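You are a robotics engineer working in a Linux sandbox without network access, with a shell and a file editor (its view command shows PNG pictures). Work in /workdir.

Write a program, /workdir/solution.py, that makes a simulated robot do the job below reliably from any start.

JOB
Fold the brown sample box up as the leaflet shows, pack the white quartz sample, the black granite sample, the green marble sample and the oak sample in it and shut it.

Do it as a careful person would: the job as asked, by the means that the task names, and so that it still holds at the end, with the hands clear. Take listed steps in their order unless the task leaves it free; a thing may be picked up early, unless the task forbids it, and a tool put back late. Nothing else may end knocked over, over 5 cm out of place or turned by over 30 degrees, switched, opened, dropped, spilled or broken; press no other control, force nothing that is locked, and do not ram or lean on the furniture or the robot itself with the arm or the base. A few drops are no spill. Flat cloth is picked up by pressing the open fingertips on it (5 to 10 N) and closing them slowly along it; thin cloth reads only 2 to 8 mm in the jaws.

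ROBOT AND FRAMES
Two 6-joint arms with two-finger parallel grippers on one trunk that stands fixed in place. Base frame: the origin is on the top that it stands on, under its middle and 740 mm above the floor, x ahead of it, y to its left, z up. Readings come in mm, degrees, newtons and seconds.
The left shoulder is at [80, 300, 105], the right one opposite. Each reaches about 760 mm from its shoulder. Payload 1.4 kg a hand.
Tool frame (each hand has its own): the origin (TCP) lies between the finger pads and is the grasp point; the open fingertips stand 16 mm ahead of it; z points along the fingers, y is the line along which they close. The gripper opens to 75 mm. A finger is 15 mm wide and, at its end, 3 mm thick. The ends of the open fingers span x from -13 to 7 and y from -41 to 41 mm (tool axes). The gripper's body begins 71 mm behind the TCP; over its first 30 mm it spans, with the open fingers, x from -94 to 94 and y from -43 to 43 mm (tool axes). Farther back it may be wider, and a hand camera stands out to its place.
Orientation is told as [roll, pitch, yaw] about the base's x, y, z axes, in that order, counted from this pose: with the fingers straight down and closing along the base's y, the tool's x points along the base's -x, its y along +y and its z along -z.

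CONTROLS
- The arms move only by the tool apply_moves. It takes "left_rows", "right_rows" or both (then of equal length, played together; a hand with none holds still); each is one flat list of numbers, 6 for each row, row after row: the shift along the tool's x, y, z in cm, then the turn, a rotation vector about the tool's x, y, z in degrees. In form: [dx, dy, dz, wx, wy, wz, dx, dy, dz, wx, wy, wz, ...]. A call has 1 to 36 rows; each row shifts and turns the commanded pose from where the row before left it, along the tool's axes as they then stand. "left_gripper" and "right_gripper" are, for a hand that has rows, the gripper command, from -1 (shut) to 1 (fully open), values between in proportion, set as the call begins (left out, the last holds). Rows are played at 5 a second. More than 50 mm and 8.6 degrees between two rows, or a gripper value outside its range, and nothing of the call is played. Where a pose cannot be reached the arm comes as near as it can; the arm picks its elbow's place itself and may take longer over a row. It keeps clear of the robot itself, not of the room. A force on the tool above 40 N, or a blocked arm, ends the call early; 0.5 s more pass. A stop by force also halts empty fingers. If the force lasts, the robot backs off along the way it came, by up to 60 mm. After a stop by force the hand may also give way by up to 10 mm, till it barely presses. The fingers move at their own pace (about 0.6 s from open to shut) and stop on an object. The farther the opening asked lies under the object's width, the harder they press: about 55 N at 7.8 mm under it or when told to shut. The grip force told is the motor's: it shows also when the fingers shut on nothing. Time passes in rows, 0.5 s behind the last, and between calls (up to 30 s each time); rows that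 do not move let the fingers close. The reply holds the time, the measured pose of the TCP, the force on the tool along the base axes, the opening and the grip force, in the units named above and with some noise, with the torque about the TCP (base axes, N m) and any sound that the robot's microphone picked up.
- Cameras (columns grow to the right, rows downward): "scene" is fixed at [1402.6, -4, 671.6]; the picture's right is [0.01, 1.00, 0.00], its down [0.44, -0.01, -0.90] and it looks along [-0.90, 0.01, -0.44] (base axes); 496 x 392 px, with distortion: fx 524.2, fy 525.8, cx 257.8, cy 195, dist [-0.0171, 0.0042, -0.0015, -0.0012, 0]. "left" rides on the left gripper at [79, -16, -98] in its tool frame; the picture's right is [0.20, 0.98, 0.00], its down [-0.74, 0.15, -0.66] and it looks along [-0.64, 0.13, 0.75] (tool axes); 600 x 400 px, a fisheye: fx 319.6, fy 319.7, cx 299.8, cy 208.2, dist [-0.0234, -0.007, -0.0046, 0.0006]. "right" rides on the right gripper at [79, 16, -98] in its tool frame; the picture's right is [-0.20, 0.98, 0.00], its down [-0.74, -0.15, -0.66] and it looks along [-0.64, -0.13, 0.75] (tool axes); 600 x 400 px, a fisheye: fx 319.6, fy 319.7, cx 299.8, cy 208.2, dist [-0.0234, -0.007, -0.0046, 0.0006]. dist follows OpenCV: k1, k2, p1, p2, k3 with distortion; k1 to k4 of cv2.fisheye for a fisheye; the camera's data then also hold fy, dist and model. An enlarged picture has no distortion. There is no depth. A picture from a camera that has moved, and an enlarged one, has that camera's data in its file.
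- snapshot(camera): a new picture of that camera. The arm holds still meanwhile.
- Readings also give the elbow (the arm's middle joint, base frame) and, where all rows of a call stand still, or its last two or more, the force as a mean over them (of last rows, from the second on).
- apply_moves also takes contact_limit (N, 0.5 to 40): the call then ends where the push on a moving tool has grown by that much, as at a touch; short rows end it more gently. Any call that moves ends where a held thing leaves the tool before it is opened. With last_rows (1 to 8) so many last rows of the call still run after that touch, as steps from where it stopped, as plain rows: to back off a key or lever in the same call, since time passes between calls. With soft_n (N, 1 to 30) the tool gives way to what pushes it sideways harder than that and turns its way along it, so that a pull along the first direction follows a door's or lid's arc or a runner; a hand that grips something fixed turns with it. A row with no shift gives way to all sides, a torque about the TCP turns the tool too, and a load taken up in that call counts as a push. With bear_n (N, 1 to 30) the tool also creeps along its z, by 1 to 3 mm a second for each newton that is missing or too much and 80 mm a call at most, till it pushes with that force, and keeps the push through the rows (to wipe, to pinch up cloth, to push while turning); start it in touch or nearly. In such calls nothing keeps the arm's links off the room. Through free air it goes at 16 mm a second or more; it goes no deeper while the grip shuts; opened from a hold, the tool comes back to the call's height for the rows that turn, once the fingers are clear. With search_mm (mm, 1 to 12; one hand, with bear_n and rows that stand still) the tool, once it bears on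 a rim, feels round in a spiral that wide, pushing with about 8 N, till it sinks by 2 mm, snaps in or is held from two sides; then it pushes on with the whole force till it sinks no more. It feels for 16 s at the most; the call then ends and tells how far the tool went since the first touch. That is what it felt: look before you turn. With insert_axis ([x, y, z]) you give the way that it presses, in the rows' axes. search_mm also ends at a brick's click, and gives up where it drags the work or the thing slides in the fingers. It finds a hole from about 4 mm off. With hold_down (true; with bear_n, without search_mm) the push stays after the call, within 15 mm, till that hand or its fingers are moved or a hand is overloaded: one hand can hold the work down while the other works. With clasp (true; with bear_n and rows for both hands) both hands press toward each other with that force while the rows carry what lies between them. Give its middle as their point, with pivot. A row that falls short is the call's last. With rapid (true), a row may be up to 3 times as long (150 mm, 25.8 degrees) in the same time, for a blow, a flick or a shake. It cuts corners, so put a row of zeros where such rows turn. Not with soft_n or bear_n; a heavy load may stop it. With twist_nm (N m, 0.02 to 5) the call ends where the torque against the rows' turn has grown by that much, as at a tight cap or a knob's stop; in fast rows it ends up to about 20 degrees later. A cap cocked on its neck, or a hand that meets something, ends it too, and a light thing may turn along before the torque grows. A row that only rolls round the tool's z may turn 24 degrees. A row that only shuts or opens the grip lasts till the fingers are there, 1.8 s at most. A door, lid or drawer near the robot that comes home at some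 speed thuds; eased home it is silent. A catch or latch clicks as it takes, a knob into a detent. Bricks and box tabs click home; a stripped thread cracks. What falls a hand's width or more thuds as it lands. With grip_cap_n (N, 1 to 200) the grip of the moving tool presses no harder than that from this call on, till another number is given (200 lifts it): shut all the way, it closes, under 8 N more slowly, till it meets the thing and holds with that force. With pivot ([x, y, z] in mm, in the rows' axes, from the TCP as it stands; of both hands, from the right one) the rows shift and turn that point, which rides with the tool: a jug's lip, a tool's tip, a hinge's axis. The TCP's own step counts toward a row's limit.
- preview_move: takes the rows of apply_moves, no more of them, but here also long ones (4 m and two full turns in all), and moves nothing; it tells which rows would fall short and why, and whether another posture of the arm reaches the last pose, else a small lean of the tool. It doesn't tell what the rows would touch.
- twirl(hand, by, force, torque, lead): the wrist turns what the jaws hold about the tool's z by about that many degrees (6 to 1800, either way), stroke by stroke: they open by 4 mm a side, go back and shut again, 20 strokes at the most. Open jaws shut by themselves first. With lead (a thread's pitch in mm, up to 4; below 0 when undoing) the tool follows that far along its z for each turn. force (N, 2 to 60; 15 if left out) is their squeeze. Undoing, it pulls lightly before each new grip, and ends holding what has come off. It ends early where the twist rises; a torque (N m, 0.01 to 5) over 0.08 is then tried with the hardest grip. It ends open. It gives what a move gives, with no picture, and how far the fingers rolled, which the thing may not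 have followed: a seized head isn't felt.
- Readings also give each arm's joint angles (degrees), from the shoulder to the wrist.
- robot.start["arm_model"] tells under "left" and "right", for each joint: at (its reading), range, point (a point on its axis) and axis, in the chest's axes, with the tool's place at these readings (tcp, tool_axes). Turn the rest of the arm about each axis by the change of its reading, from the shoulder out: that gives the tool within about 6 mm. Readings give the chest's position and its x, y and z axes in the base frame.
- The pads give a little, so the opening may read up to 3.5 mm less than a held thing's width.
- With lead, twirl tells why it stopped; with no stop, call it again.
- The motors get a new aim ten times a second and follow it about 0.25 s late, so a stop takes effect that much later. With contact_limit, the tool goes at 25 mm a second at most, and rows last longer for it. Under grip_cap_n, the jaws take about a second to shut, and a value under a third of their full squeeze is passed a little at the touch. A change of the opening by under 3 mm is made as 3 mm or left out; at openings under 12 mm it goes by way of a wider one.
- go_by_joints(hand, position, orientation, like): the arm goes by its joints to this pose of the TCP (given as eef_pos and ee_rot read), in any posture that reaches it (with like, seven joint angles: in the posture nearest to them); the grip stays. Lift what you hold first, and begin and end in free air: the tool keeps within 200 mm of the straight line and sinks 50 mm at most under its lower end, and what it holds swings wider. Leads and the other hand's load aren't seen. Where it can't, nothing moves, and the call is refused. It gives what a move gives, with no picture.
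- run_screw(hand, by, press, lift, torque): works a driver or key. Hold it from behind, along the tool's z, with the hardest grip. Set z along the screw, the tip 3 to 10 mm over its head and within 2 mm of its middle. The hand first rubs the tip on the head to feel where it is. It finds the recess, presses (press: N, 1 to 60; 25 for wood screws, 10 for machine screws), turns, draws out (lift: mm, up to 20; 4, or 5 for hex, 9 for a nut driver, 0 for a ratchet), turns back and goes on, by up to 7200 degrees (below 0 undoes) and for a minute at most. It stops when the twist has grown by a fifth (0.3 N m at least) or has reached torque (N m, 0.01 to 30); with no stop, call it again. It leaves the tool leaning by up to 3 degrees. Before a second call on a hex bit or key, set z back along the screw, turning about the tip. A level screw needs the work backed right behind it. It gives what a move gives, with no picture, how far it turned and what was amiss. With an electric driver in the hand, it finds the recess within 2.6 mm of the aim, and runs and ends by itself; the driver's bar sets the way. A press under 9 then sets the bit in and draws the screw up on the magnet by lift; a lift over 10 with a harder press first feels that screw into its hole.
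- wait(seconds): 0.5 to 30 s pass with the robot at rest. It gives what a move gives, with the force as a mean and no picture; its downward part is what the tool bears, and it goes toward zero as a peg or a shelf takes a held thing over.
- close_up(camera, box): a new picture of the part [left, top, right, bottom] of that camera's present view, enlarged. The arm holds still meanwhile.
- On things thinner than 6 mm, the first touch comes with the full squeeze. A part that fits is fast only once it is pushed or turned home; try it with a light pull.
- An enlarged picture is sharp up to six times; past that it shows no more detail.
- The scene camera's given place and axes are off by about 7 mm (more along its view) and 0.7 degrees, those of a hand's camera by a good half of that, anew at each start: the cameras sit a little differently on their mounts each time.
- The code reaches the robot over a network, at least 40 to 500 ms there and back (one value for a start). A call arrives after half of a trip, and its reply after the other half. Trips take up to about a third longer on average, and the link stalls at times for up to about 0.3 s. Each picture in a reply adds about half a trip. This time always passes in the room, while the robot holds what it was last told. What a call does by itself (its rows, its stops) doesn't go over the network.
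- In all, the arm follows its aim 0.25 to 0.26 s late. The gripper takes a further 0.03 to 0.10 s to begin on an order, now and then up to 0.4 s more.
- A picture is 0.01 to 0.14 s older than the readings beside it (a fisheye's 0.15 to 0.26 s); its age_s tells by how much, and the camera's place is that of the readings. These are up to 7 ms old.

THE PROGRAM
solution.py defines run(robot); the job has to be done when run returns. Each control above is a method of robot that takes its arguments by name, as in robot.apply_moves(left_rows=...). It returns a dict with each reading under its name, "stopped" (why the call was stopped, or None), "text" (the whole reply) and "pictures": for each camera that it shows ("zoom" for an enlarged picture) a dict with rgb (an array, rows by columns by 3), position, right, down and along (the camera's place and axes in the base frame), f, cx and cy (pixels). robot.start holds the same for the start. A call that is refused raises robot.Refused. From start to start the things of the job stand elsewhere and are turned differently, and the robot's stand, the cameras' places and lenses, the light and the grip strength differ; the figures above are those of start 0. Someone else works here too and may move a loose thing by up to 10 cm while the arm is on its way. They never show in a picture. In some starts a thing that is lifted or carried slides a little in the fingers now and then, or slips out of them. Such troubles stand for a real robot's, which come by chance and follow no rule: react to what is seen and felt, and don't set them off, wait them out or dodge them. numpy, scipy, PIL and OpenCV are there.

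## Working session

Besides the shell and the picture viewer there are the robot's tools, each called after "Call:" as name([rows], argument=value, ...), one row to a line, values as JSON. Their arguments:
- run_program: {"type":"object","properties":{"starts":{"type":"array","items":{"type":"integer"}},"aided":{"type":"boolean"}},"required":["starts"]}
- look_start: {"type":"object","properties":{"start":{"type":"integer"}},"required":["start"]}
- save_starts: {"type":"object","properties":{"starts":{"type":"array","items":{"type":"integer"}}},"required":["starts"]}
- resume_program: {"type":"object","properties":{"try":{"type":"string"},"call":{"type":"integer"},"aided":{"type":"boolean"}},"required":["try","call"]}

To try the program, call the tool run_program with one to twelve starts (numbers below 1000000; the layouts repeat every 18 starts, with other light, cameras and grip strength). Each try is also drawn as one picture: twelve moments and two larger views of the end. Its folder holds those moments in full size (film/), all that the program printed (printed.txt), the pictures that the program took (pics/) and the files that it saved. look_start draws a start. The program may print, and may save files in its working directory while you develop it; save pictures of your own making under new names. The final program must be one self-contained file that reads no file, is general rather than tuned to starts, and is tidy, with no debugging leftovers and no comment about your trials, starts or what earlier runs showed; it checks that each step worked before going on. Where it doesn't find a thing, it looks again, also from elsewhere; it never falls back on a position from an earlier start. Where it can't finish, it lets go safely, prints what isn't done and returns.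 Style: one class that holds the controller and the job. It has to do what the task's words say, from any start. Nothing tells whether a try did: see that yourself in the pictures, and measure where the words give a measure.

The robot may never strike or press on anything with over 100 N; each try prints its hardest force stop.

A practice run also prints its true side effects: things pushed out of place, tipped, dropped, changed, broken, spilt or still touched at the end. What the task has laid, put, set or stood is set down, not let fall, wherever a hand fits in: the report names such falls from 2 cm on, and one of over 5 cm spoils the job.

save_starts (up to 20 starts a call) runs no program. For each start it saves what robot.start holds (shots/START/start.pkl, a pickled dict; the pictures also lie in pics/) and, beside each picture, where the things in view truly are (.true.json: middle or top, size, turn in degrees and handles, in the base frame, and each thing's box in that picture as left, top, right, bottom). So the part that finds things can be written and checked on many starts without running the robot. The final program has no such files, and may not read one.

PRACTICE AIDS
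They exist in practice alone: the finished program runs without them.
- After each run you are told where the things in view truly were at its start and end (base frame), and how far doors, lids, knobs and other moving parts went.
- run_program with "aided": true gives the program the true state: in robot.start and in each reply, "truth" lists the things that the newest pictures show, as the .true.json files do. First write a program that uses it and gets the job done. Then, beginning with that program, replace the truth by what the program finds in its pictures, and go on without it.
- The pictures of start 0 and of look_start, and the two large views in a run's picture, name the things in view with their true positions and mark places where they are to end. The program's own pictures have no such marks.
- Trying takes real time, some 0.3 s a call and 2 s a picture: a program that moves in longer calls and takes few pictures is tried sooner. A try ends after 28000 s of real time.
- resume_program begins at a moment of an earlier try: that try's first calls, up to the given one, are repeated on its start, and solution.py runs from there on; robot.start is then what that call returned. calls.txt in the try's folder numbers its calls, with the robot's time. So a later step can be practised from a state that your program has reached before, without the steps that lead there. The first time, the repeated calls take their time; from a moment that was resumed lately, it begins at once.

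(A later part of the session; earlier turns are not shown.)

```bash
cd /workdir; sed -n 150,520p runs/061_start0/printed.txt | grep -v "track at\|measure " | cut -c1-170 | awk '/DO move/{m=1} /DO [^m]/{m=0} {if(!m || /DO|inspect/) print}' | head -150
```

```text
[204 527s]    82,88,5 e-1,-7,2 F2,3,-8 op60  | | box 68,65,4
[205 529s]    83,97,73 e-0,3,-5 F0,1,2 op60  | | box 67,66,4
[208 534s] inspect at 305,28,42 err -4,-2,-1 s0.58/357 r0.47/294
[208 534s] DO move the box 300,60,40 left (0, 0, 5) room 40 
[218 557s] inspect at 305,55,43 err -4,-3,-1 s0.57/355 r0.46/350
[218 557s] DO fold the front wall up  right (1,) room 20 hold 0,25,2 z-0,-62,-79
[226 578s]    -0,-163,65 e-0,-0,-1 F-0,0,1 op40 H-0,0,-15 | | box 6,-4,1
[227 580s]    0,-163,1 e0,-1,4 F-0,0,-2 op40 H-0,-0,-16 | | box 6,-4,1
[228 582s]    1,-150,1 e1,2,-1 F-0,13,-5 op41 H0,-8,-16 | | box 6,-4,1
[229 584s]    0,-150,5 e0,0,-9 F-0,13,2 op41 H-0,-8,-15 | WT=3 IW=3 | box 6,-4,1
[230 586s]    1,-146,18 e1,-2,-7 F-0,14,-1 op41 H0,-8,-16 | WT=14 IW=13 | box 6,-4,1
[231 588s]    -1,-163,15 e-1,-1,-1 F-0,0,0 op40 H-1,1,-14 | WT=1 IW=1 | box 6,-4,1
[232 589s]    -1,-163,3 e-1,-0,2 F-0,0,-1 op40 H-0,1,-14 | | box 6,-4,1
[233 591s]    -1,-154,4 e-1,0,-0 F-0,6,-2 op40 H-0,-3,-15 | | box 6,-4,1
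[234 593s]    -1,-150,26 e-1,-4,-2 F-0,6,1 op40 H-0,-3,-15 | FW=8 WT=7 IW=6 | box 6,-4,1
[235 594s]    -1,-141,47 e-1,-4,-2 F-0,5,1 op40 H-0,-2,-15 | FW=16 WT=13 IW=12 | box 6,-4,1
[236 596s]    -0,-125,69 e-0,-8,-2 F-0,4,-0 op40 H0,-2,-16 | FW=32 RS=78 | box 6,-4,1
[237 598s]    0,-99,86 e0,-9,3 F0,4,-2 op40 H-0,-1,-15 | FW=52 RS=72 RFE=74 | box 6,-4,1
[238 600s]    -0,-46,84 e-0,-4,-0 F-0,2,-0 op40 H-1,0,-14 | FW=92 WT=8 IW=6 LFE=95 RFE=94 | box 6,-4,1
[239 603s]    -1,-137,97 e-1,-0,-4 F-0,0,1 op40 H-1,1,-14 | FW=45 WT=1 IW=1 LFE=83 RFE=69 | box 6,-4,1
[243 610s] inspect at 308,51,43 err -4,-2,-1 s0.46/427 r0.44/323 FW 45/45
[243 610s] STEP lock the front wall cpu 114
[243 610s] DO lock the front wall  right (1,) room 20 hold 0,25,2 z-0,-62,-79
[251 632s]    -13,-181,96 e-1,-1,-4 F-0,0,2 op46 H-0,0,-14 | | box 5,-4,1
[252 634s]    -12,-155,73 e-0,-11,8 F-0,3,-2 op46 H-0,-0,-14 | FW=59 RS=70 RFE=76 | box 5,-4,1
[253 638s]    -14,-82,60 e-2,-17,7 F0,3,-7 op46 H-0,-0,-14 | FW=103 WT=17 IW=7 LS=70 LFE=138 RFE=135 | box 5,-4,1
[254 642s]    -14,-84,51 e-2,-19,21 F1,1,-14 op46 H-0,1,-14 | FW=108 WT=10 IW=2 LS=65 LFE=149 RS=64 RFE=147 | box 5,-4,1
[255 644s]    -13,-104,97 e-1,-4,-3 F-0,1,1 op46 H-0,-0,-15 | FW=87 WT=7 LFE=88 RFE=88 | box 5,-4,1
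[256 645s]    -13,-181,96 e-1,-1,-4 F-0,0,1 op46 H-0,0,-15 | FW=59 LFE=84 RFE=82 | box 5,-4,1
[257 648s]    -14,-143,61 e-2,1,-4 F-0,1,2 op46 H-0,-1,-16 | FW=67 | box 5,-4,1
[258 652s]    -14,-80,56 e-2,-14,3 F0,3,-5 op46 H-0,-1,-16 | FW=108 WT=14 IW=4 LFE=147 RFE=147 | box 5,-4,1
[259 655s]    -13,-81,50 e-1,-16,20 F1,1,-14 op46 H-0,1,-15 | FW=111 WT=11 IW=2 LS=60 LFE=151 RS=60 RFE=150 | box 5,-4,1
[260 657s]    -13,-100,97 e-1,-1,-3 F-0,0,1 op46 H-0,-0,-15 | FW=88 WT=7 LS=64 LFE=89 RS=64 RFE=89 | box 5,-4,1
[261 659s]    -13,-180,96 e-1,-0,-4 F-0,0,1 op46 H-0,-0,-15 | FW=63 LFE=85 | box 5,-4,1
[262 661s]    -15,-141,61 e-3,3,-4 F0,0,2 op46 H-0,-2,-16 | FW=69 | box 5,-4,1
[263 666s]    -14,-81,56 e-2,-15,3 F0,3,-5 op46 H-0,-1,-16 | FW=108 WT=14 IW=4 LFE=148 RFE=147 | box 5,-4,1
[264 668s]    -14,-81,50 e-2,-17,20 F1,1,-14 op46 H-0,0,-15 | FW=111 WT=10 IW=2 LS=60 LFE=151 RS=60 RFE=151 | box 5,-4,1
[265 671s]    -13,-102,97 e-1,-2,-3 F-0,0,1 op46 H-0,-0,-15 | FW=88 WT=7 LS=64 LFE=89 RS=64 RFE=89 | box 5,-4,1
[266 672s]    -13,-179,96 e-1,0,-4 F-0,0,1 op46 H-0,-0,-15 | FW=64 LFE=86 | box 5,-4,1
[267 675s]    -14,-142,62 e-2,3,-3 F-0,0,2 op46 H-0,-1,-16 | FW=68 | box 5,-4,1
[268 679s]    -14,-80,57 e-2,-14,4 F0,3,-5 op46 H-0,-2,-16 | FW=108 WT=13 IW=4 LFE=147 RFE=146 | box 5,-4,1
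[269 682s]    -14,-80,50 e-2,-16,20 F1,1,-14 op46 H-0,1,-15 | FW=112 IW=2 LS=60 LFE=152 RS=60 RFE=151 | box 5,-4,1
[270 684s]    -14,-102,98 e-2,-2,-2 F-0,0,1 op46 H-0,-1,-16 | FW=88 WT=7 LS=64 LFE=89 RS=65 RFE=90 | box 5,-4,1
[279 710s] inspect at 288,74,40 err -7,2,-0 s0.33/333 r0.28/287 r0.20/186 r0.23/256 FW 30/63 WT 86/6 IW 12/1 LS 90/65 RS 90/65
[279 710s] OVERRIDE angles
[284 724s] inspect at 288,74,40 err -4,-3,-0 s0.58/344 r0.54/283 r0.47/266 FW 63/62 WT 3/6 IW 3/1 LS 63/65 LFE 87/86 RS 66/65 RFE 90/89
[284 724s] STEP fold the left side up cpu 134
[284 724s] DO fold the left side up  right (-1,) room 21 hold 25,0,2 z-44,0,-90
[292 750s]    -116,-1,79 e-3,-1,-1 F0,0,0 op16 H-1,0,-16 | FW=62 LFE=86 RFE=87 | box 5,0,0
[293 751s]    -116,-0,30 e-2,-0,-0 F-0,-0,0 op16 H-1,0,-16 | | box 5,0,0
[294 755s]    -86,-3,34 e-47,-3,3 F11,-1,-7 op15 H-4,0,-16 | LS=92 LFE=89 | box 5,0,0
[296 766s]    -101,-4,78 e-2,-4,-2 F-0,1,1 op16 H-1,0,-16 | LS=81 LFE=86 | box 5,0,0
[300 773s] inspect at 288,74,40 err -3,-3,-0 s0.58/349 r0.47/338 LS 81/80
[300 773s] STEP fold the right side up cpu 140
[300 773s] goal 240,60,10 1s
[300 773s] DO move the box 240,60,10 left (0, 0, 5) room 40 
[311 799s] inspect at 266,73,39 err -3,-3,-1 s0.57/307 r0.49/239
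[311 799s] DO move the box 240,60,10 left (0, 0, 5) room 40 
[322 828s] inspect at 262,72,38 err -3,-3,-1 s0.57/307 r0.48/240
[322 828s] DO move the box 240,60,10 left (0, 0, 5) room 40 
[333 856s] inspect at 258,70,37 err -3,-3,-1 s0.57/307 r0.49/243
[333 856s] DO move the box 240,60,10 left (0, 0, 5) room 40 
[344 885s] inspect at 255,69,36 err -3,-3,-1 s0.58/308 r0.49/242
[344 885s] DO move the box 240,60,10 left (0, 0, 5) room 40 
[355 914s] inspect at 255,69,36 err -3,-3,-1 s0.57/306 r0.49/243
[355 914s] DO move the box 240,60,10 left (0, 0, 5) room 40 
[366 942s] inspect at 255,69,36 err -3,-3,-1 s0.57/306 r0.50/245
[366 942s] DO move the box 240,60,10 left (0, 0, 5) room 40 
[377 971s] inspect at 254,69,35 err -3,-3,-0 s0.57/306 r0.49/244
[377 971s] DO move the box 240,60,10 left (0, 0, 5) room 40 
[388 999s] inspect at 254,69,35 err -3,-3,-0 s0.58/306 r0.50/242
[388 999s] DO move the box 240,60,10 left (0, 0, 5) room 40 
[399 1028s] inspect at 254,69,35 err -3,-3,-0 s0.58/306 r0.49/238
[399 1028s] DO move the box 240,60,10 left (0, 0, 5) room 40 
[410 1057s] inspect at 254,68,35 err -3,-2,-1 s0.58/306 r0.50/242
[415 1072s] inspect at 254,68,35 err -3,-2,-1 s0.59/327 r0.51/205 RS 66/67
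[415 1072s] DO lock the front wall  right (1,) room 21 hold 0,25,2 z-0,-62,-79
[423 1094s]    -14,-180,100 e-2,-0,-0 F0,0,0 op46 H-1,0,-14 | | box 4,-1,0
[424 1096s]    -14,-143,66 e-2,2,1 F-0,1,0 op46 H-1,-0,-14 | FW=67 | box 4,-1,0
[425 1101s]    -16,-83,58 e-4,-18,5 F-0,4,-6 op46 H-1,-0,-14 | FW=105 WT=14 IW=4 LS=69 LFE=150 RFE=140 | box 4,-1,0
[426 1104s]    -15,-82,51 e-3,-18,21 F0,2,-15 op46 H-1,1,-14 | FW=110 WT=11 IW=2 LS=62 LFE=152 RS=62 RFE=151 | box 4,-1,0
[427 1106s]    -15,-103,94 e-3,-4,-6 F0,1,3 op46 H-1,0,-14 | FW=88 WT=7 LS=64 LFE=89 RS=65 RFE=90 | box 4,-1,0
[428 1108s]    -15,-181,97 e-3,-2,-3 F0,0,2 op46 H-1,0,-14 | FW=64 | box 4,-1,0
[429 1110s]    -15,-142,64 e-3,2,-1 F0,0,1 op46 H-1,-0,-14 | FW=67 | box 4,-1,0
[430 1114s]    -15,-81,56 e-3,-16,3 F-0,3,-6 op46 H-1,-0,-14 | FW=108 WT=13 LFE=148 RFE=147 | box 4,-1,0
[431 1118s]    -15,-80,50 e-3,-15,20 F0,1,-15 op46 H-1,1,-14 | FW=113 LS=58 LFE=153 RS=58 RFE=153 | box 4,-1,0
[432 1120s]    -16,-103,93 e-4,-3,-7 F0,1,3 op46 H-1,0,-14 | FW=88 WT=7 LS=64 LFE=89 RS=65 RFE=91 | box 4,-1,0
[433 1121s]    -14,-180,96 e-2,-1,-4 F0,0,2 op46 H-1,0,-14 | FW=65 | box 4,-1,0
[434 1124s]    -14,-142,63 e-2,2,-2 F-0,0,2 op46 H-0,-0,-15 | FW=68 | box 4,-1,0
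[435 1128s]    -15,-80,57 e-3,-14,4 F-0,3,-6 op46 H-1,-0,-14 | FW=109 WT=14 IW=4 LFE=149 RFE=149 | box 4,-1,0
[436 1132s]    -15,-79,50 e-3,-15,20 F0,1,-15 op46 H-1,1,-14 | FW=114 WT=11 IW=2 LS=58 LFE=154 RS=58 RFE=154 | box 4,-1,0
[437 1134s]    -16,-102,94 e-4,-3,-6 F0,1,3 op46 H-0,0,-14 | FW=88 WT=7 LS=65 LFE=89 RS=65 RFE=92 | box 4,-1,0
[438 1135s]    -15,-180,96 e-3,-1,-4 F0,0,2 op46 H-1,0,-14 | FW=66 | box 4,-1,0
[439 1138s]    -15,-142,64 e-3,3,-1 F-0,0,1 op46 H-1,-0,-14 | FW=68 | box 4,-1,0
[440 1142s]    -15,-79,57 e-3,-14,4 F-0,3,-6 op46 H-0,-0,-15 | FW=109 WT=14 IW=4 LFE=150 RFE=150 | box 4,-1,0
[441 1145s]    -15,-79,49 e-3,-15,19 F0,1,-15 op46 H-0,1,-15 | FW=114 WT=11 IW=1 LS=57 LFE=155 RS=57 RFE=155 | box 4,-1,0
[442 1148s]    -16,-101,94 e-4,-2,-6 F0,0,3 op46 H-0,-0,-15 | FW=89 WT=7 LS=65 LFE=90 RS=65 RFE=92 | box 4,-1,0
[449 1167s] inspect at 216,124,32 err -1,-3,-1 s0.35/293 r0.18/129 r0.25/164 FW -6/66 WT 86/6 IW 39/2 LS 90/65 RS 90/65
[449 1167s] OVERRIDE angles
[454 1183s] inspect at 216,124,32 err -2,-3,-1 s0.61/326 r0.55/270 r0.52/269 FW 66/66 WT 6/6 IW 0/2 LS 63/65 LFE 90/89 RS 66/65 RFE 93/91
[454 1183s] STEP fold the left side up cpu 256
[454 1183s] goal 240,80,40 1s
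[454 1183s] DO move the box 240,80,40 left (0, 0, 5) room 40 
[464 1213s] inspect at 236,95,34 err -2,-3,-1 s0.58/343 r0.48/281
[464 1213s] DO move the box 240,80,40 left (0, 0, 5) room 40 
[474 1236s] inspect at 242,88,34 err -3,-3,-1 s0.59/345 r0.49/298
[474 1236s] DO fold the left side up  right (-1,) room 24 hold 25,0,2 z-62,0,-79
[482 1260s]    -118,-1,76 e-4,-1,-4 F0,-0,2 op16 H-3,-0,-19 | | box 4,1,1
[483 1262s]    -117,1,27 e-3,1,-3 F0,-0,2 op16 H-3,-0,-19 | | box 4,1,1
[484 1266s]    -85,-2,32 e-46,-2,1 F11,-1,-6 op14 H-5,-0,-19 | LS=92 | box 4,2,1
[486 1276s]    -102,-1,76 e-4,-1,-4 F-0,0,2 op16 H-3,-0,-19 | LS=81 | box 5,1,1
[490 1286s] inspect at 242,89,34 err -2,-3,-1 s0.60/337 r0.45/320 LS 81/80
[490 1286s] STEP fold the right side up cpu 272
[490 1286s] DO fold the right side up  left (-1,) room 30 hold -25,0,2 z44,-0,-90
[498 1306s]    120,0,82 e7,0,2 F-1,-0,-1 op16 H1,0,-15 | | box 4,1,1
[499 1307s]    121,-2,33 e8,-2,3 F-1,-0,-2 op16 H1,0,-15 | | box 4,1,1
[500 1311s]    84,0,35 e45,0,4 F-12,-2,-4 op15 H3,0,-15 | RS=92 | box 3,1,1
[502 1322s]    105,-1,79 e7,-1,-1 F-1,-0,0 op16 H1,0,-15 | RS=80 | box 2,1,1
[506 1329s] inspect at 242,88,34 err -2,-3,-1 s0.59/325 r0.46/198 RS 81/80
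[506 1329s] STEP lock the front wall cpu 278
[506 1329s] DO lock the front wall  right (1,) room 21 hold 0,25,2 z-0,-62,-79
[510 1343s] ["left hand out of reach, approached as far as the arm can: row 10 (row 10: the arm would meet the robot's body; short by 15.0 mm and 3.0 degrees)"]
Trying to lock the front wall: a move fell short.
[515 1353s] inspect at 247,91,34 err -3,-3,-0 s0.59/334 r0.49/294 FW 63/63 IW 6/1
[518 1359s] inspect at 247,91,34 err -3,-3,-0 s0.60/333 r0.54/335 FW 63/63 WT 6/6 IW 3/1 LS 81/80 LFE 90/89 RS 81/80 RFE 93/91
[518 1359s] STEP lock the front wall cpu 285
[518 1359s] DO lock the front wall  left (1,) room 20 hold 0,25,2 z62,-0,-79
[526 1379s]    0,-193,143 e12,-13,43 F-2,-5,-11 op46 H2,0,-17 | | box 6,2,0
[527 1381s] STOPPED stopped in row 6 (right hand): the force on the tool passed its limit at 40 N (the readings are from after the stop) (forearm on the other arm); the c
Trying to lock the front wall: stopped in row 6 (right hand): the force on the tool passed its limit at 40 N (the readings are from after the stop) (forearm on the other 
[530 1386s] ['right hand out of reach, approached as far as the arm can: row 4 (row 4: the arm would meet the other arm; short by 13.0 mm and 0.0 degrees)']
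[537 1406s] inspect at 274,97,38 err -18,-8,-4 s0.26/332 r0.23/203 r0.28/207 r0.19/190 FW 51/60 IW 15/1 LS 79/65 LBE 91/80
[537 1406s] OVERRIDE angles
[540 1412s] inspect at 274,97,38 err -4,-4,-1 s0.46/401 r0.43/297 FW 63/60 WT 3/6 IW -3/1 LS 66/65 LFE 87/88 LBE 91/80 RS 78/80 RFE 84/91
[540 1412s] STEP fold the left back ear in cpu 298
[540 1412s] DO fold the left back ear in  right (1,) room 18 hold 35,-20,2 z-31,-31,-90
[545 1432s] ['right hand out of reach, approached as far as the arm can: row 24 (row 24: the arm would meet the other arm; short by 28.0 mm and 5.0 degrees)']
Trying to fold the left back ear in: a move fell short.
[552 1444s] inspect at 280,88,39 err -3,-3,-1 s0.51/363 r0.48/242 LBE 81/80
[552 1444s] STEP fold the left side up cpu 302
[552 1444s] DO fold the left side up  right (1,) room 15 hold 25,0,2 z-44,-44,-79
[560 1465s]    -108,-39,113 e6,-39,33 F5,11,-24 op16 H-1,-1,-17 | FW=53 WT=5 LS=65 LBE=80 | box 3,-0,1
[561 1466s]    -98,-30,66 e16,-30,36 F5,11,-26 op16 H-1,-1,-17 | | box 3,-0,1
[562 1470s]    2,-47,87 e42,-47,56 F13,12,-26 op16 H-4,-1,-17 | | box 3,-0,1
[564 1481s]    -93,-41,115 e6,-41,35 F5,11,-24 op16 H-1,-1,-17 | | box 3,-0,1
[568 1488s] inspect at 280,87,39 err -2,-3,-1 s0.52/364 r0.44/252 LS 63/65
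Not done: could not fold the left side up or go on from there, since it has been tried four times.
[569 1496s] END cpu 308
```

```bash
cd /workdir; for s in 3 6 9; do echo == $s; head -3 runs/061_start$s/printed.txt | cut -c1-200; grep -v "track at\|measure " runs/061_start$s/printed.txt | cut -c1-150 | awk '/DO move/{m=1} /DO [^m]/{m=0} {if(!m || /goal/) print}' | sed -n 4,34p; done
```

```text
== 3
[23 56s] found at 250,-185,131 err -1,-2,1 l0.19/197 l0.16/244 s0.22/276
[23 56s] mount [-0.  -3.9  1.2] [-0.5 -3.1 -1.4] offs [-0.2  0.8 -0.1 -0.3 -0.9  1.4] [0. 0. 0. 0. 0. 0.] [ 2.3  3.6 -2.2 -0.8  0.7 -0.3]
[23 56s] white quartz 434,-1,45 e4,-2 black granite 554,-13,42 e-1,-2 green marble 488,53,45 e1,-4 oak 500,-67,42 e2,-0
[23 56s] STEP fold the left side up cpu 20
[23 56s] goal 240,-140,-170 17s
[138 314s] goal 240,-120,-170 14s
[247 542s] DO fold the left side up  right (1,) room 32 hold 25,0,2 z-44,44,-79
[255 562s]    -112,-1,68 e-1,-1,2 F-0,0,-1 op40 H-3,1,-17 | | box 4,1,-0
[256 564s]    -113,-2,3 e-2,-2,6 F-0,0,-4 op40 H-3,1,-17 | | box 4,1,-0
[257 566s]    -97,-2,4 e4,-2,-0 F14,1,-6 op41 H-11,1,-16 | | box 4,1,-0
[258 568s]    -96,-2,12 e3,-2,-3 F15,1,2 op41 H-11,1,-16 | LS=13 | box 4,1,-0
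[259 569s]    -91,-2,24 e2,-2,-3 F15,1,-3 op41 H-11,1,-16 | LS=30 | box 4,1,-0
[260 571s]    -112,0,17 e-1,0,-1 F0,-0,0 op40 H-3,1,-17 | LS=10 | box 4,1,-0
[261 573s]    -112,1,5 e-0,1,2 F0,-0,-1 op40 H-3,1,-17 | | box 4,1,-0
[262 574s]    -98,1,6 e5,1,-0 F5,0,-2 op41 H-6,1,-17 | | box 4,1,-0
[263 576s]    -96,1,6 e5,1,0 F10,0,-2 op41 H-8,1,-16 | | box 4,1,-0
[264 577s]    -89,1,25 e8,1,1 F11,0,-0 op41 H-9,1,-16 | LS=36 | box 4,1,-0
[265 579s]    -80,1,35 e9,1,1 F8,0,-2 op41 H-7,1,-16 | LS=55 | box 4,1,-0
[266 580s]    -71,1,40 e9,1,0 F5,0,-2 op40 H-6,1,-17 | LS=68 | box 4,1,-0
[267 583s]    -39,1,33 e1,1,-1 F4,0,-1 op17 H-5,1,-17 | LS=134 | box 4,1,-0
[269 594s]    -96,-0,82 e2,-0,-1 F-0,0,0 op16 H-2,1,-17 | LS=79 | box 4,1,-0
[273 600s] inspect at 215,-99,150 err 3,-0,1 s0.51/263 l0.45/176 LS 78/79
[273 600s] STEP fold the right side up cpu 202
[273 600s] goal 320,-240,-100 15s
[388 937s] goal 320,-240,-100 15s
[503 1283s] goal 320,-240,-100 14s
[618 1631s] goal 320,-240,-100 14s
== 6
[29 78s] found at 239,-90,73 err -8,-1,-1 l0.23/186 l0.11/208 r0.23/197 r0.11/210 s0.26/346
[29 78s] mount [ 3.9 -6.6  3.2] [ 2.7 -0.2 -0.3] offs [-2.6  0.7 -0.4  0.6  3.2 -0.7] [-0.1  0.4  0.4  1.8  0.1 -1.2] [-8.2 -7.  -0.1 -0.3 -0.4  0.2]
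[29 78s] white quartz 392,153,3 e-8,-6 black granite 304,237,0 e-4,-7 green marble 322,151,18 e1,3 oak 384,247,3 e-4,-7
[29 78s] STEP fold the left side up cpu 25
[29 78s] goal 220,-100,150 12s
[144 343s] goal 220,-100,150 9s
[259 604s] goal 220,-100,150 10s
[370 846s] goal 220,-100,150 10s
== 9
[29 78s] found at 307,-93,17 err 4,-4,-0 l0.28/250 l0.35/200 r0.44/293 r0.38/221 s0.53/342
[29 78s] mount [ 1.4 -3.2  0.8] [-1.7  2.9  2.2] offs [-3.  -0.7  0.4 -4.6  1.7  0.3] [-1.5  0.8 -0.2  0.8  0.2 -1.8] [-6.  -1.1 -3.4  0.3 -0.8  0.3]
[29 78s] white quartz 548,104,39 e-12,37 black granite 454,90,30 e15,-7 green marble 482,-2,27 e-13,-22 oak 516,138,33 e13,-6
[29 78s] STEP fold the left side up cpu 26
[29 78s] goal 300,-100,60 16s
[144 326s] goal 300,-100,60 14s
[259 569s] DO fold the left side up  right (1,) room 6 hold 25,0,2 z-44,-44,-79
[268 591s]    -112,0,69 e-0,0,2 F0,0,-2 op40 H-1,1,-16 | | box 4,-2,0
[269 593s]    -112,2,2 e-1,2,6 F2,2,-6 op40 H-1,1,-16 | | box 4,-2,0
[270 595s]    -97,-2,3 e3,-2,-1 F15,1,-5 op41 H-10,-0,-16 | | box 4,-2,0
[271 596s]    -96,-2,15 e3,-2,-0 F15,1,0 op41 H-10,-0,-16 | LS=17 | box 4,-2,0
[272 598s]    -89,-2,27 e4,-2,0 F15,1,-5 op41 H-10,-0,-16 | LS=37 | box 4,-2,0
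[273 600s]    -112,2,18 e-0,2,1 F0,0,-1 op40 H-1,1,-16 | LS=14 | box 4,-2,0
[274 601s]    -113,2,5 e-1,2,2 F1,1,-3 op40 H-1,1,-16 | | box 4,-2,0
[275 602s]    -99,-1,6 e4,-1,-0 F5,0,-1 op41 H-4,1,-15 | LS=10 | box 4,-2,0
[276 604s]    -97,-1,6 e4,-1,1 F11,1,-1 op41 H-7,0,-16 | | box 4,-2,0
[277 605s]    -71,1,36 e26,1,13 F11,2,-4 op41 H-8,0,-16 | LS=66 | box 4,-2,0
[278 607s]    -49,2,43 e40,2,9 F4,0,-0 op40 H-6,0,-15 | LS=100 | box 4,-2,0
[279 608s]    -50,2,43 e30,2,4 F3,-0,0 op40 H-5,1,-15 | | box 4,-2,0
[280 610s]    -37,2,35 e3,2,2 F4,0,-2 op16 H-3,1,-15 | LS=134 | box 4,-2,0
[282 621s]    -100,-1,82 e-2,-1,-0 F0,0,-0 op16 H-1,1,-15 | LS=79 | box 4,-2,0
[286 626s] inspect at 313,-96,25 err -3,-2,-0 s0.55/324 l0.41/315 LS 78/79
[286 626s] STEP fold the right side up cpu 253
[286 626s] goal 300,-100,60 14s
[396 850s] goal 300,-100,60 12s
[501 1046s] goal 300,-100,60 13s
[606 1240s] goal 300,-100,60 13s
```

```bash
cd /workdir; ls -d runs/03[2-9]*; for r in 037 038; do d=$(ls -d runs/$r*|tail -1); echo "== $d"; grep -v "^STATE" $d/solution.py | awk '/^def run|^def roll|^def lock/{p=1} p' | cut -c1-260 | tail -32; cut -c1-170 $d/printed.txt | tail -45; done
```

```text
runs/032_start6
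runs/033_start6
runs/034_start6
runs/035_start6
runs/036_start6
runs/037_start6
runs/038_start6
runs/039_start6
== runs/037_start6
    def A(r,z,w,fd=0,fz=0): return by_finger(o+u*r+z*UP,R,-sg*w/2,fd*u+fz*UP)
    def rep(t):
        p,Q=d.pose(h); b=p-Q[:,1]*sg*d.op(h)/2-o; d.rep(t,end=''); print(' in %.1f %.1f op %.1f F'%(b@u,b[2],d.op(h)),d.felt(h)@d.B)
    d.move(**{h:[A(-10,105,w),A(50,105,w),A(45,75,w)]},grip={h:w})
    for r,z,fd,fz in ((15,76,-1,0),(-5,74,-1,-1),(-20,64,-1,-2),(-30,52,-1,-4),(-31,42,0,-4)):
        d.move(**{h:A(r,z,w,fd,fz)},mm=6); rep('roll')
    d.zoom(o,100)
    d.move(**{h:A(-29,38,34,0,-4)},grip={h:34},mm=5); rep('back')
    d.move(**{h:A(-29,25,34,0,-4)},mm=5); rep('down')
    d.move(**{h:A(-22,18,24,0,-2)},grip={h:24},mm=5); rep('down'); d.zoom(o,100)
    d.move(**{h:A(-9,16,10)},grip={h:9},mm=5,hold=2); rep('pinch')
    d.move(**{h:A(-6,16,5)},grip={h:4},mm=5,hold=2); rep('pinch')
    d.move(**{h:[A(-18,16,30),A(-18,90,30)]},grip={h:30},mm=8); rep('off'); d.zoom(o,100)
def roll2(d,h,w=46):
    d.boxframe(); o=d.W(0,-76.5,0); az=d.yaw-90; u=toward(az); R=tool(d.heading(h,o,az+90)); sg=np.sign(R[:,1]@u); o=o+R[:,0]*12
    def A(r,z,w,fd=0,fz=0): return by_finger(o+u*r+z*UP,R,-sg*w/2,fd*u+fz*UP)
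    def rep(t):
        p,Q=d.pose(h); b=p-Q[:,1]*sg*d.op(h)/2-o; d.rep(t,end=''); print(' in %.1f %.1f op %.1f F'%(b@u,b[2],d.op(h)),d.felt(h)@d.B)
    d.move(**{h:[A(-10,105,w),A(50,105,w),A(45,78,w)]},grip={h:w})
    for r,z,fd,fz in ((12,78,-1,0),(-8,76,-1,-1),(-24,66,-1,-2),(-34,54,0,-4),(-37,44,1,-6),(-37,34,1,-7),(-37,24,1,-5)):
        d.move(**{h:A(r,z,w,fd,fz)},mm=6); rep('roll')
    d.move(**{h:A(-26,18,30,0,-2)},grip={h:30},mm=5); rep('down')
    d.move(**{h:A(-16,16,18,0,0)},grip={h:18},mm=5); rep('down'); d.mark('half')
    d.move(**{h:A(-29,4,32,0,-4)},grip={h:32},mm=5); rep('slide')
    d.move(**{h:A(-29,6,32,0,0)},mm=5); rep('slide')
    for w in (24,18,13,9,4):
        d.move(**{h:A(2-max(w,9),6,max(w,9))},grip={h:w},mm=5,hold=2); rep('pinch'); print(d.r[h+'_finger_force'])
    d.zoom(o,100)
    d.move(**{h:[A(-14,10,24),A(-14,90,24)]},grip={h:24},mm=8); rep('off'); d.zoom(o,100)
def run(robot):
    d=X(robot)
    roll2(d,'right'); d.mark('rolled')
roll   238s LFE=82 IW=14 WT=44 FW=62 LS=78 RFE=82 RS=78 LBE=74 RBE=69 | 281 -46 2 73 0 in 9.4 76.7 op 45.6 F [0.1 0.5 0.7]
roll   240s LFE=85 IW=14 WT=50 FW=73 LS=77 RFE=85 RS=77 LBE=74 RBE=69 | 281 -46 2 73 0 in -9.8 73.9 op 45.6 F [0.1 0.5 0.1]
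roll   241s LFE=96 IW=18 WT=55 FW=83 LS=78 RFE=96 RS=78 LBE=74 RBE=69 | 281 -46 2 73 0 in -26.2 65.2 op 45.3 F [-0.1  0.4 -1.5]
roll   242s LFE=106 IW=23 WT=60 FW=90 LS=82 RFE=107 RS=82 LBE=74 RBE=69 | 281 -46 2 73 0 in -35.2 54.3 op 45.6 F [ 0.1 -0.7 -4. ]
roll   244s LFE=105 IW=27 WT=67 FW=91 LS=86 RFE=108 RS=87 LBE=74 RBE=69 | 281 -46 2 73 0 in -36.6 46.9 op 45.6 F [ 0.2 -1.8 -7.2]
roll   245s LFE=93 IW=33 WT=88 FW=91 LS=89 RFE=93 RS=89 LBE=74 RBE=69 | 281 -46 2 73 0 in -33.9 30.9 op 45.6 F [ 0.3 -1.1 -5.3]
roll   246s LFE=93 IW=34 WT=96 FW=91 LS=90 RFE=93 RS=90 LBE=74 RBE=69 | 281 -46 2 73 0 in -33.5 23.1 op 45.6 F [ 0.3 -0.9 -4.5]
STOPPED stopped in row 2 (right hand): the held thing left the tool; the commanded pose is now the measured one
down   247s LFE=90 IW=40 WT=98 FW=90 LS=90 RFE=91 RS=90 LBE=74 RBE=69 | 281 -46 2 73 0 in -27.9 23.3 op 30.1 F [0. 0. 0.]
STOPPED stopped in row 2 (right hand): the held thing left the tool; the commanded pose is now the measured one
down   250s LFE=90 IW=65 WT=95 FW=89 LS=90 RFE=90 RS=90 LBE=74 RBE=69 | 277 -46 2 74 0 in -19.3 22.3 op 18.9 F [0. 0. 0.]
MARK half 138
slide  251s LFE=90 IW=64 WT=87 FW=88 LS=89 RFE=90 RS=89 LBE=74 RBE=69 | 284 -48 2 74 0 in -26.6 2.1 op 32.2 F [ 0.1  0.2 -2.9]
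slide  252s LFE=90 IW=64 WT=87 FW=88 LS=89 RFE=90 RS=89 LBE=74 RBE=69 | 284 -49 2 74 0 in -27.5 4.5 op 32.2 F [0.1 0.4 0.8]
STOPPED stopped in row 3 (right hand): the held thing left the tool; the commanded pose is now the measured one
pinch  254s LFE=90 IW=75 WT=88 FW=89 LS=89 RFE=90 RS=89 LBE=74 RBE=69 | 280 -47 3 74 1 in -20.8 5.1 op 22.9 F [0. 0. 0.]
3.2
STOPPED stopped in row 3 (right hand): the held thing left the tool; the commanded pose is now the measured one
pinch  255s LFE=90 IW=109 WT=70 FW=90 LS=88 RFE=90 RS=88 LBE=74 RBE=69 | 279 -47 2 74 0 in -15.1 5.4 op 18.3 F [0. 0. 0.]
0.1
pinch  256s LFE=90 IW=109 WT=70 FW=90 LS=88 RFE=90 RS=88 LBE=74 RBE=69 | 279 -47 2 74 0 in -11.7 6.3 op 13.3 F [-0.1 -0.  -0.1]
0.0
pinch  257s LFE=90 IW=109 WT=71 FW=90 LS=88 RFE=90 RS=88 LBE=74 RBE=69 | 279 -47 2 74 0 in -8.3 6.6 op 9.3 F [-0.1 -0.  -0.2]
3.8
pinch  259s LFE=90 IW=109 WT=71 FW=90 LS=88 RFE=90 RS=88 LBE=74 RBE=69 | 279 -47 2 74 0 in -7.4 6.4 op 8.7 F [-0.1 -0.  -0.2]
32.8
off    262s LFE=82 IW=58 WT=50 FW=55 LS=82 RFE=83 RS=81 LBE=74 RBE=69 | 287 -50 2 74 0 in -12.8 87.0 op 23.6 F [0.1 0.4 1.4]
MARK rolled 148
== runs/038_start6
    def rep(t):
        p,Q=d.pose(h); b=p-Q[:,1]*sg*d.op(h)/2-o; d.rep(t,end=''); print(' in %.1f %.1f op %.1f F'%(b@u,b[2],d.op(h)),d.felt(h)@d.B)
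    d.move(**{h:[A(-10,105,w),A(50,105,w),A(45,78,w)]},grip={h:w})
    for r,z,fd,fz in ((12,78,-1,0),(-8,76,-1,-1),(-24,66,-1,-2),(-34,54,0,-4),(-37,44,1,-6),(-37,34,1,-7),(-37,24,1,-5)):
        d.move(**{h:A(r,z,w,fd,fz)},mm=6); rep('roll')
    d.move(**{h:A(-26,18,30,0,-2)},grip={h:30},mm=5); rep('down')
    d.move(**{h:A(-16,16,18,0,0)},grip={h:18},mm=5); rep('down'); d.mark('half')
    d.move(**{h:A(-29,4,32,0,-4)},grip={h:32},mm=5); rep('slide')
    d.move(**{h:A(-29,6,32,0,0)},mm=5); rep('slide')
    for w in (24,18,13,9,4):
        d.move(**{h:A(2-max(w,9),6,max(w,9))},grip={h:w},mm=5,hold=2); rep('pinch'); print(d.r[h+'_finger_force'])
    d.zoom(o,100)
    d.move(**{h:[A(-14,10,24),A(-14,90,24)]},grip={h:24},mm=8); rep('off'); d.zoom(o,100)
def click(d,h,g):
    d.boxframe(); o=d.W(0,-76.5,0); az=d.yaw-90; u=toward(az); R=tool(d.heading(h,o,az+90)); sg=np.sign(R[:,1]@u); o=o+R[:,0]*12
    def A(r,z,w,fd=0,fz=0): return by_finger(o+u*r+z*UP,R,-sg*w/2,fd*u+fz*UP)
    def rep(t):
        p,Q=d.pose(h); b=p-Q[:,1]*sg*d.op(h)/2-o; d.rep(t,end=''); print(' in %.1f %.1f op %.1f F'%(b@u,b[2],d.op(h)),d.felt(h)@d.B,d.r[h+'_finger_force'])
    d.move(**{h:A(-29,4,32,0,-4)},grip={h:32},mm=5); rep('slide')
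    d.move(**{h:A(-29,8,32,0,0)},mm=5); rep('slide')
    for w in (26,22,19,16,12):
        d.grip(h,w); rep('pinch'); 
    print(d.r['text'][:1500])
    d.move(**{h:A(-10,16,12)},mm=5); rep('up'); d.mark('snapped')
    d.grip(h,6); rep('grip')
    for f in (5,10,15,20,25):
        d.move(**{h:A(-8,14,9,0,-f)},mm=5); rep('push')
    d.move(**{h:A(-8,14,9)},mm=5); d.grip(h,16); rep('open'); d.grip(h,30); rep('open');
    d.move(**{h:[A(-18,14,30),A(-18,90,30)]},mm=8); rep('off'); d.zoom(o,100)
def run(robot):
    d=X(robot)
    click(d,"right","left"); d.mark('rolled')
STOPPED stopped in row 2 (right hand): the held thing left the tool; the commanded pose is now the measured one
slide  251s LFE=90 IW=64 WT=87 FW=88 LS=89 RFE=90 RS=89 LBE=74 RBE=69 | 283 -48 2 74 0 in -24.2 3.8 op 32.2 F [ 0.1  0.4 -3.7] 2.4
slide  252s LFE=90 IW=64 WT=86 FW=88 LS=89 RFE=90 RS=89 LBE=74 RBE=69 | 280 -50 2 74 0 in -26.5 6.7 op 32.5 F [0.2 0.5 0.7] 3.9
STOPPED stopped in row 2 (right hand): the held thing left the tool; the commanded pose is now the measured one
pinch  254s LFE=90 IW=81 WT=78 FW=88 LS=88 RFE=90 RS=88 LBE=74 RBE=69 | 278 -48 2 75 0 in -22.5 7.9 op 26.4 F [0. 0. 0.] 1.9
pinch  256s LFE=90 IW=83 WT=82 FW=89 LS=89 RFE=90 RS=89 LBE=74 RBE=69 | 275 -47 2 75 0 in -19.9 8.0 op 20.5 F [-0.  -0.1 -0. ] 2.1
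pinch  257s LFE=90 IW=87 WT=80 FW=89 LS=88 RFE=90 RS=88 LBE=74 RBE=69 | 274 -47 2 75 0 in -18.8 8.4 op 18.6 F [ 0.  -0.1 -0.2] 5.3
pinch  258s LFE=90 IW=92 WT=77 FW=89 LS=88 RFE=90 RS=88 LBE=74 RBE=69 | 274 -47 2 75 0 in -18.0 8.4 op 17.1 F [ 0.  -0.1 -0.2] 7.2
STOPPED stopped in row 2 (right hand): the held thing left the tool; the commanded pose is now the measured one
pinch  260s LFE=90 IW=104 WT=75 FW=90 LS=88 RFE=90 RS=88 LBE=74 RBE=69 | 271 -46 2 75 0 in -15.5 9.0 op 12.4 F [0. 0. 0.] 0.1
time_s: 260.1
left_eef_pos: [254.0, -30.8, 21.6]
left_ee_rot: [23.9, -14.8, -110.1]
left_wrist_force: [0.0, 1.3, -0.5]
left_mean force: [-0.11, -0.01, -0.19]
left_ft_torque: [-0.03, -0.03, 0.04]
left_opening: 0.0
left_finger_force: 37.8
left_joint angles: [67.4, 13.1, 0.0, 118.1, 22.0, 98.0, -41.5]
left_elbow: [91.0, 226.1, 361.9]
right_eef_pos: [332.8, -69.2, 28.6]
right_ee_rot: [-1.6, -2.0, 72.7]
right_wrist_force: [0.0, 0.4, 0.8]
right_mean force: [-0.06, -0.11, 0.29]
right_ft_torque: [-0.02, 0.02, 0.0]
right_opening: 12.4
right_finger_force: 0.1
right_joint angles: [43.9, 27.5, 0.0, 92.1, 57.9, 90.5, -28.8]
right_elbow: [162.1, -201.9, 339.2]
right joints allow a turn about the tool's z of: [150.0, -90.0]
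chest position: [0.0, -0.2, 105.3]
chest axes: [[1.0, 0.0, 0.0], [0.0, 1.0, 0.0], [0.0, 0.0, 1.0]]
stopped in row 2 (right hand): the held thing left the tool; the commanded pose is now the measured one
up     261s LFE=90 IW=103 WT=76 FW=90 LS=88 RFE=90 RS=88 LBE=74 RBE=69 | 273 -46 2 75 0 in -10.6 16.9 op 12.4 F [-0.1 -0.  -0.4] 0.3
MARK snapped 146
grip   262s LFE=90 IW=104 WT=76 FW=90 LS=89 RFE=90 RS=89 LBE=74 RBE=69 | 273 -46 2 75 0 in -9.7 17.1 op 8.7 F [-0.1 -0.2 -0.5] 35.8
push   264s LFE=90 IW=104 WT=76 FW=90 LS=89 RFE=90 RS=89 LBE=74 RBE=69 | 274 -46 2 75 0 in -9.2 16.0 op 8.7 F [ 0.  -0.5 -6. ] 36.3
push   265s LFE=90 IW=104 WT=76 FW=90 LS=89 RFE=90 RS=89 LBE=74 RBE=69 | 274 -46 2 75 0 in -9.5 15.3 op 8.7 F [  0.2  -0.8 -10.7] 35.6
push   266s LFE=90 IW=104 WT=76 FW=90 LS=89 RFE=90 RS=89 LBE=74 RBE=69 | 274 -46 2 75 0 in -10.2 14.6 op 8.7 F [  0.3  -1.  -15.4] 35.5
push   267s LFE=90 IW=104 WT=76 FW=90 LS=89 RFE=90 RS=89 LBE=74 RBE=69 | 274 -46 2 75 0 in -10.0 13.9 op 8.7 F [  0.5  -1.  -20. ] 35.6
push   268s LFE=90 IW=104 WT=77 FW=90 LS=89 RFE=90 RS=89 LBE=74 RBE=69 | 274 -46 2 75 0 in -10.0 13.2 op 8.7 F [  0.6  -1.1 -24.7] 35.5
open   272s LFE=90 IW=102 WT=77 FW=90 LS=89 RFE=90 RS=89 LBE=74 RBE=69 | 274 -47 2 75 0 in -12.3 15.3 op 15.8 F [-0.  -0.2 -0.7] 0.1
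open   273s LFE=90 IW=102 WT=77 FW=90 LS=89 RFE=90 RS=89 LBE=74 RBE=69 | 274 -47 2 75 0 in -18.7 15.3 op 29.8 F [-0.  -0.2 -0.7] 0.0
off    276s LFE=90 IW=102 WT=77 FW=90 LS=89 RFE=90 RS=89 LBE=74 RBE=69 | 274 -47 2 75 0 in -18.4 88.4 op 29.8 F [ 0.  -0.1  0.7] 0.0
MARK rolled 157
```

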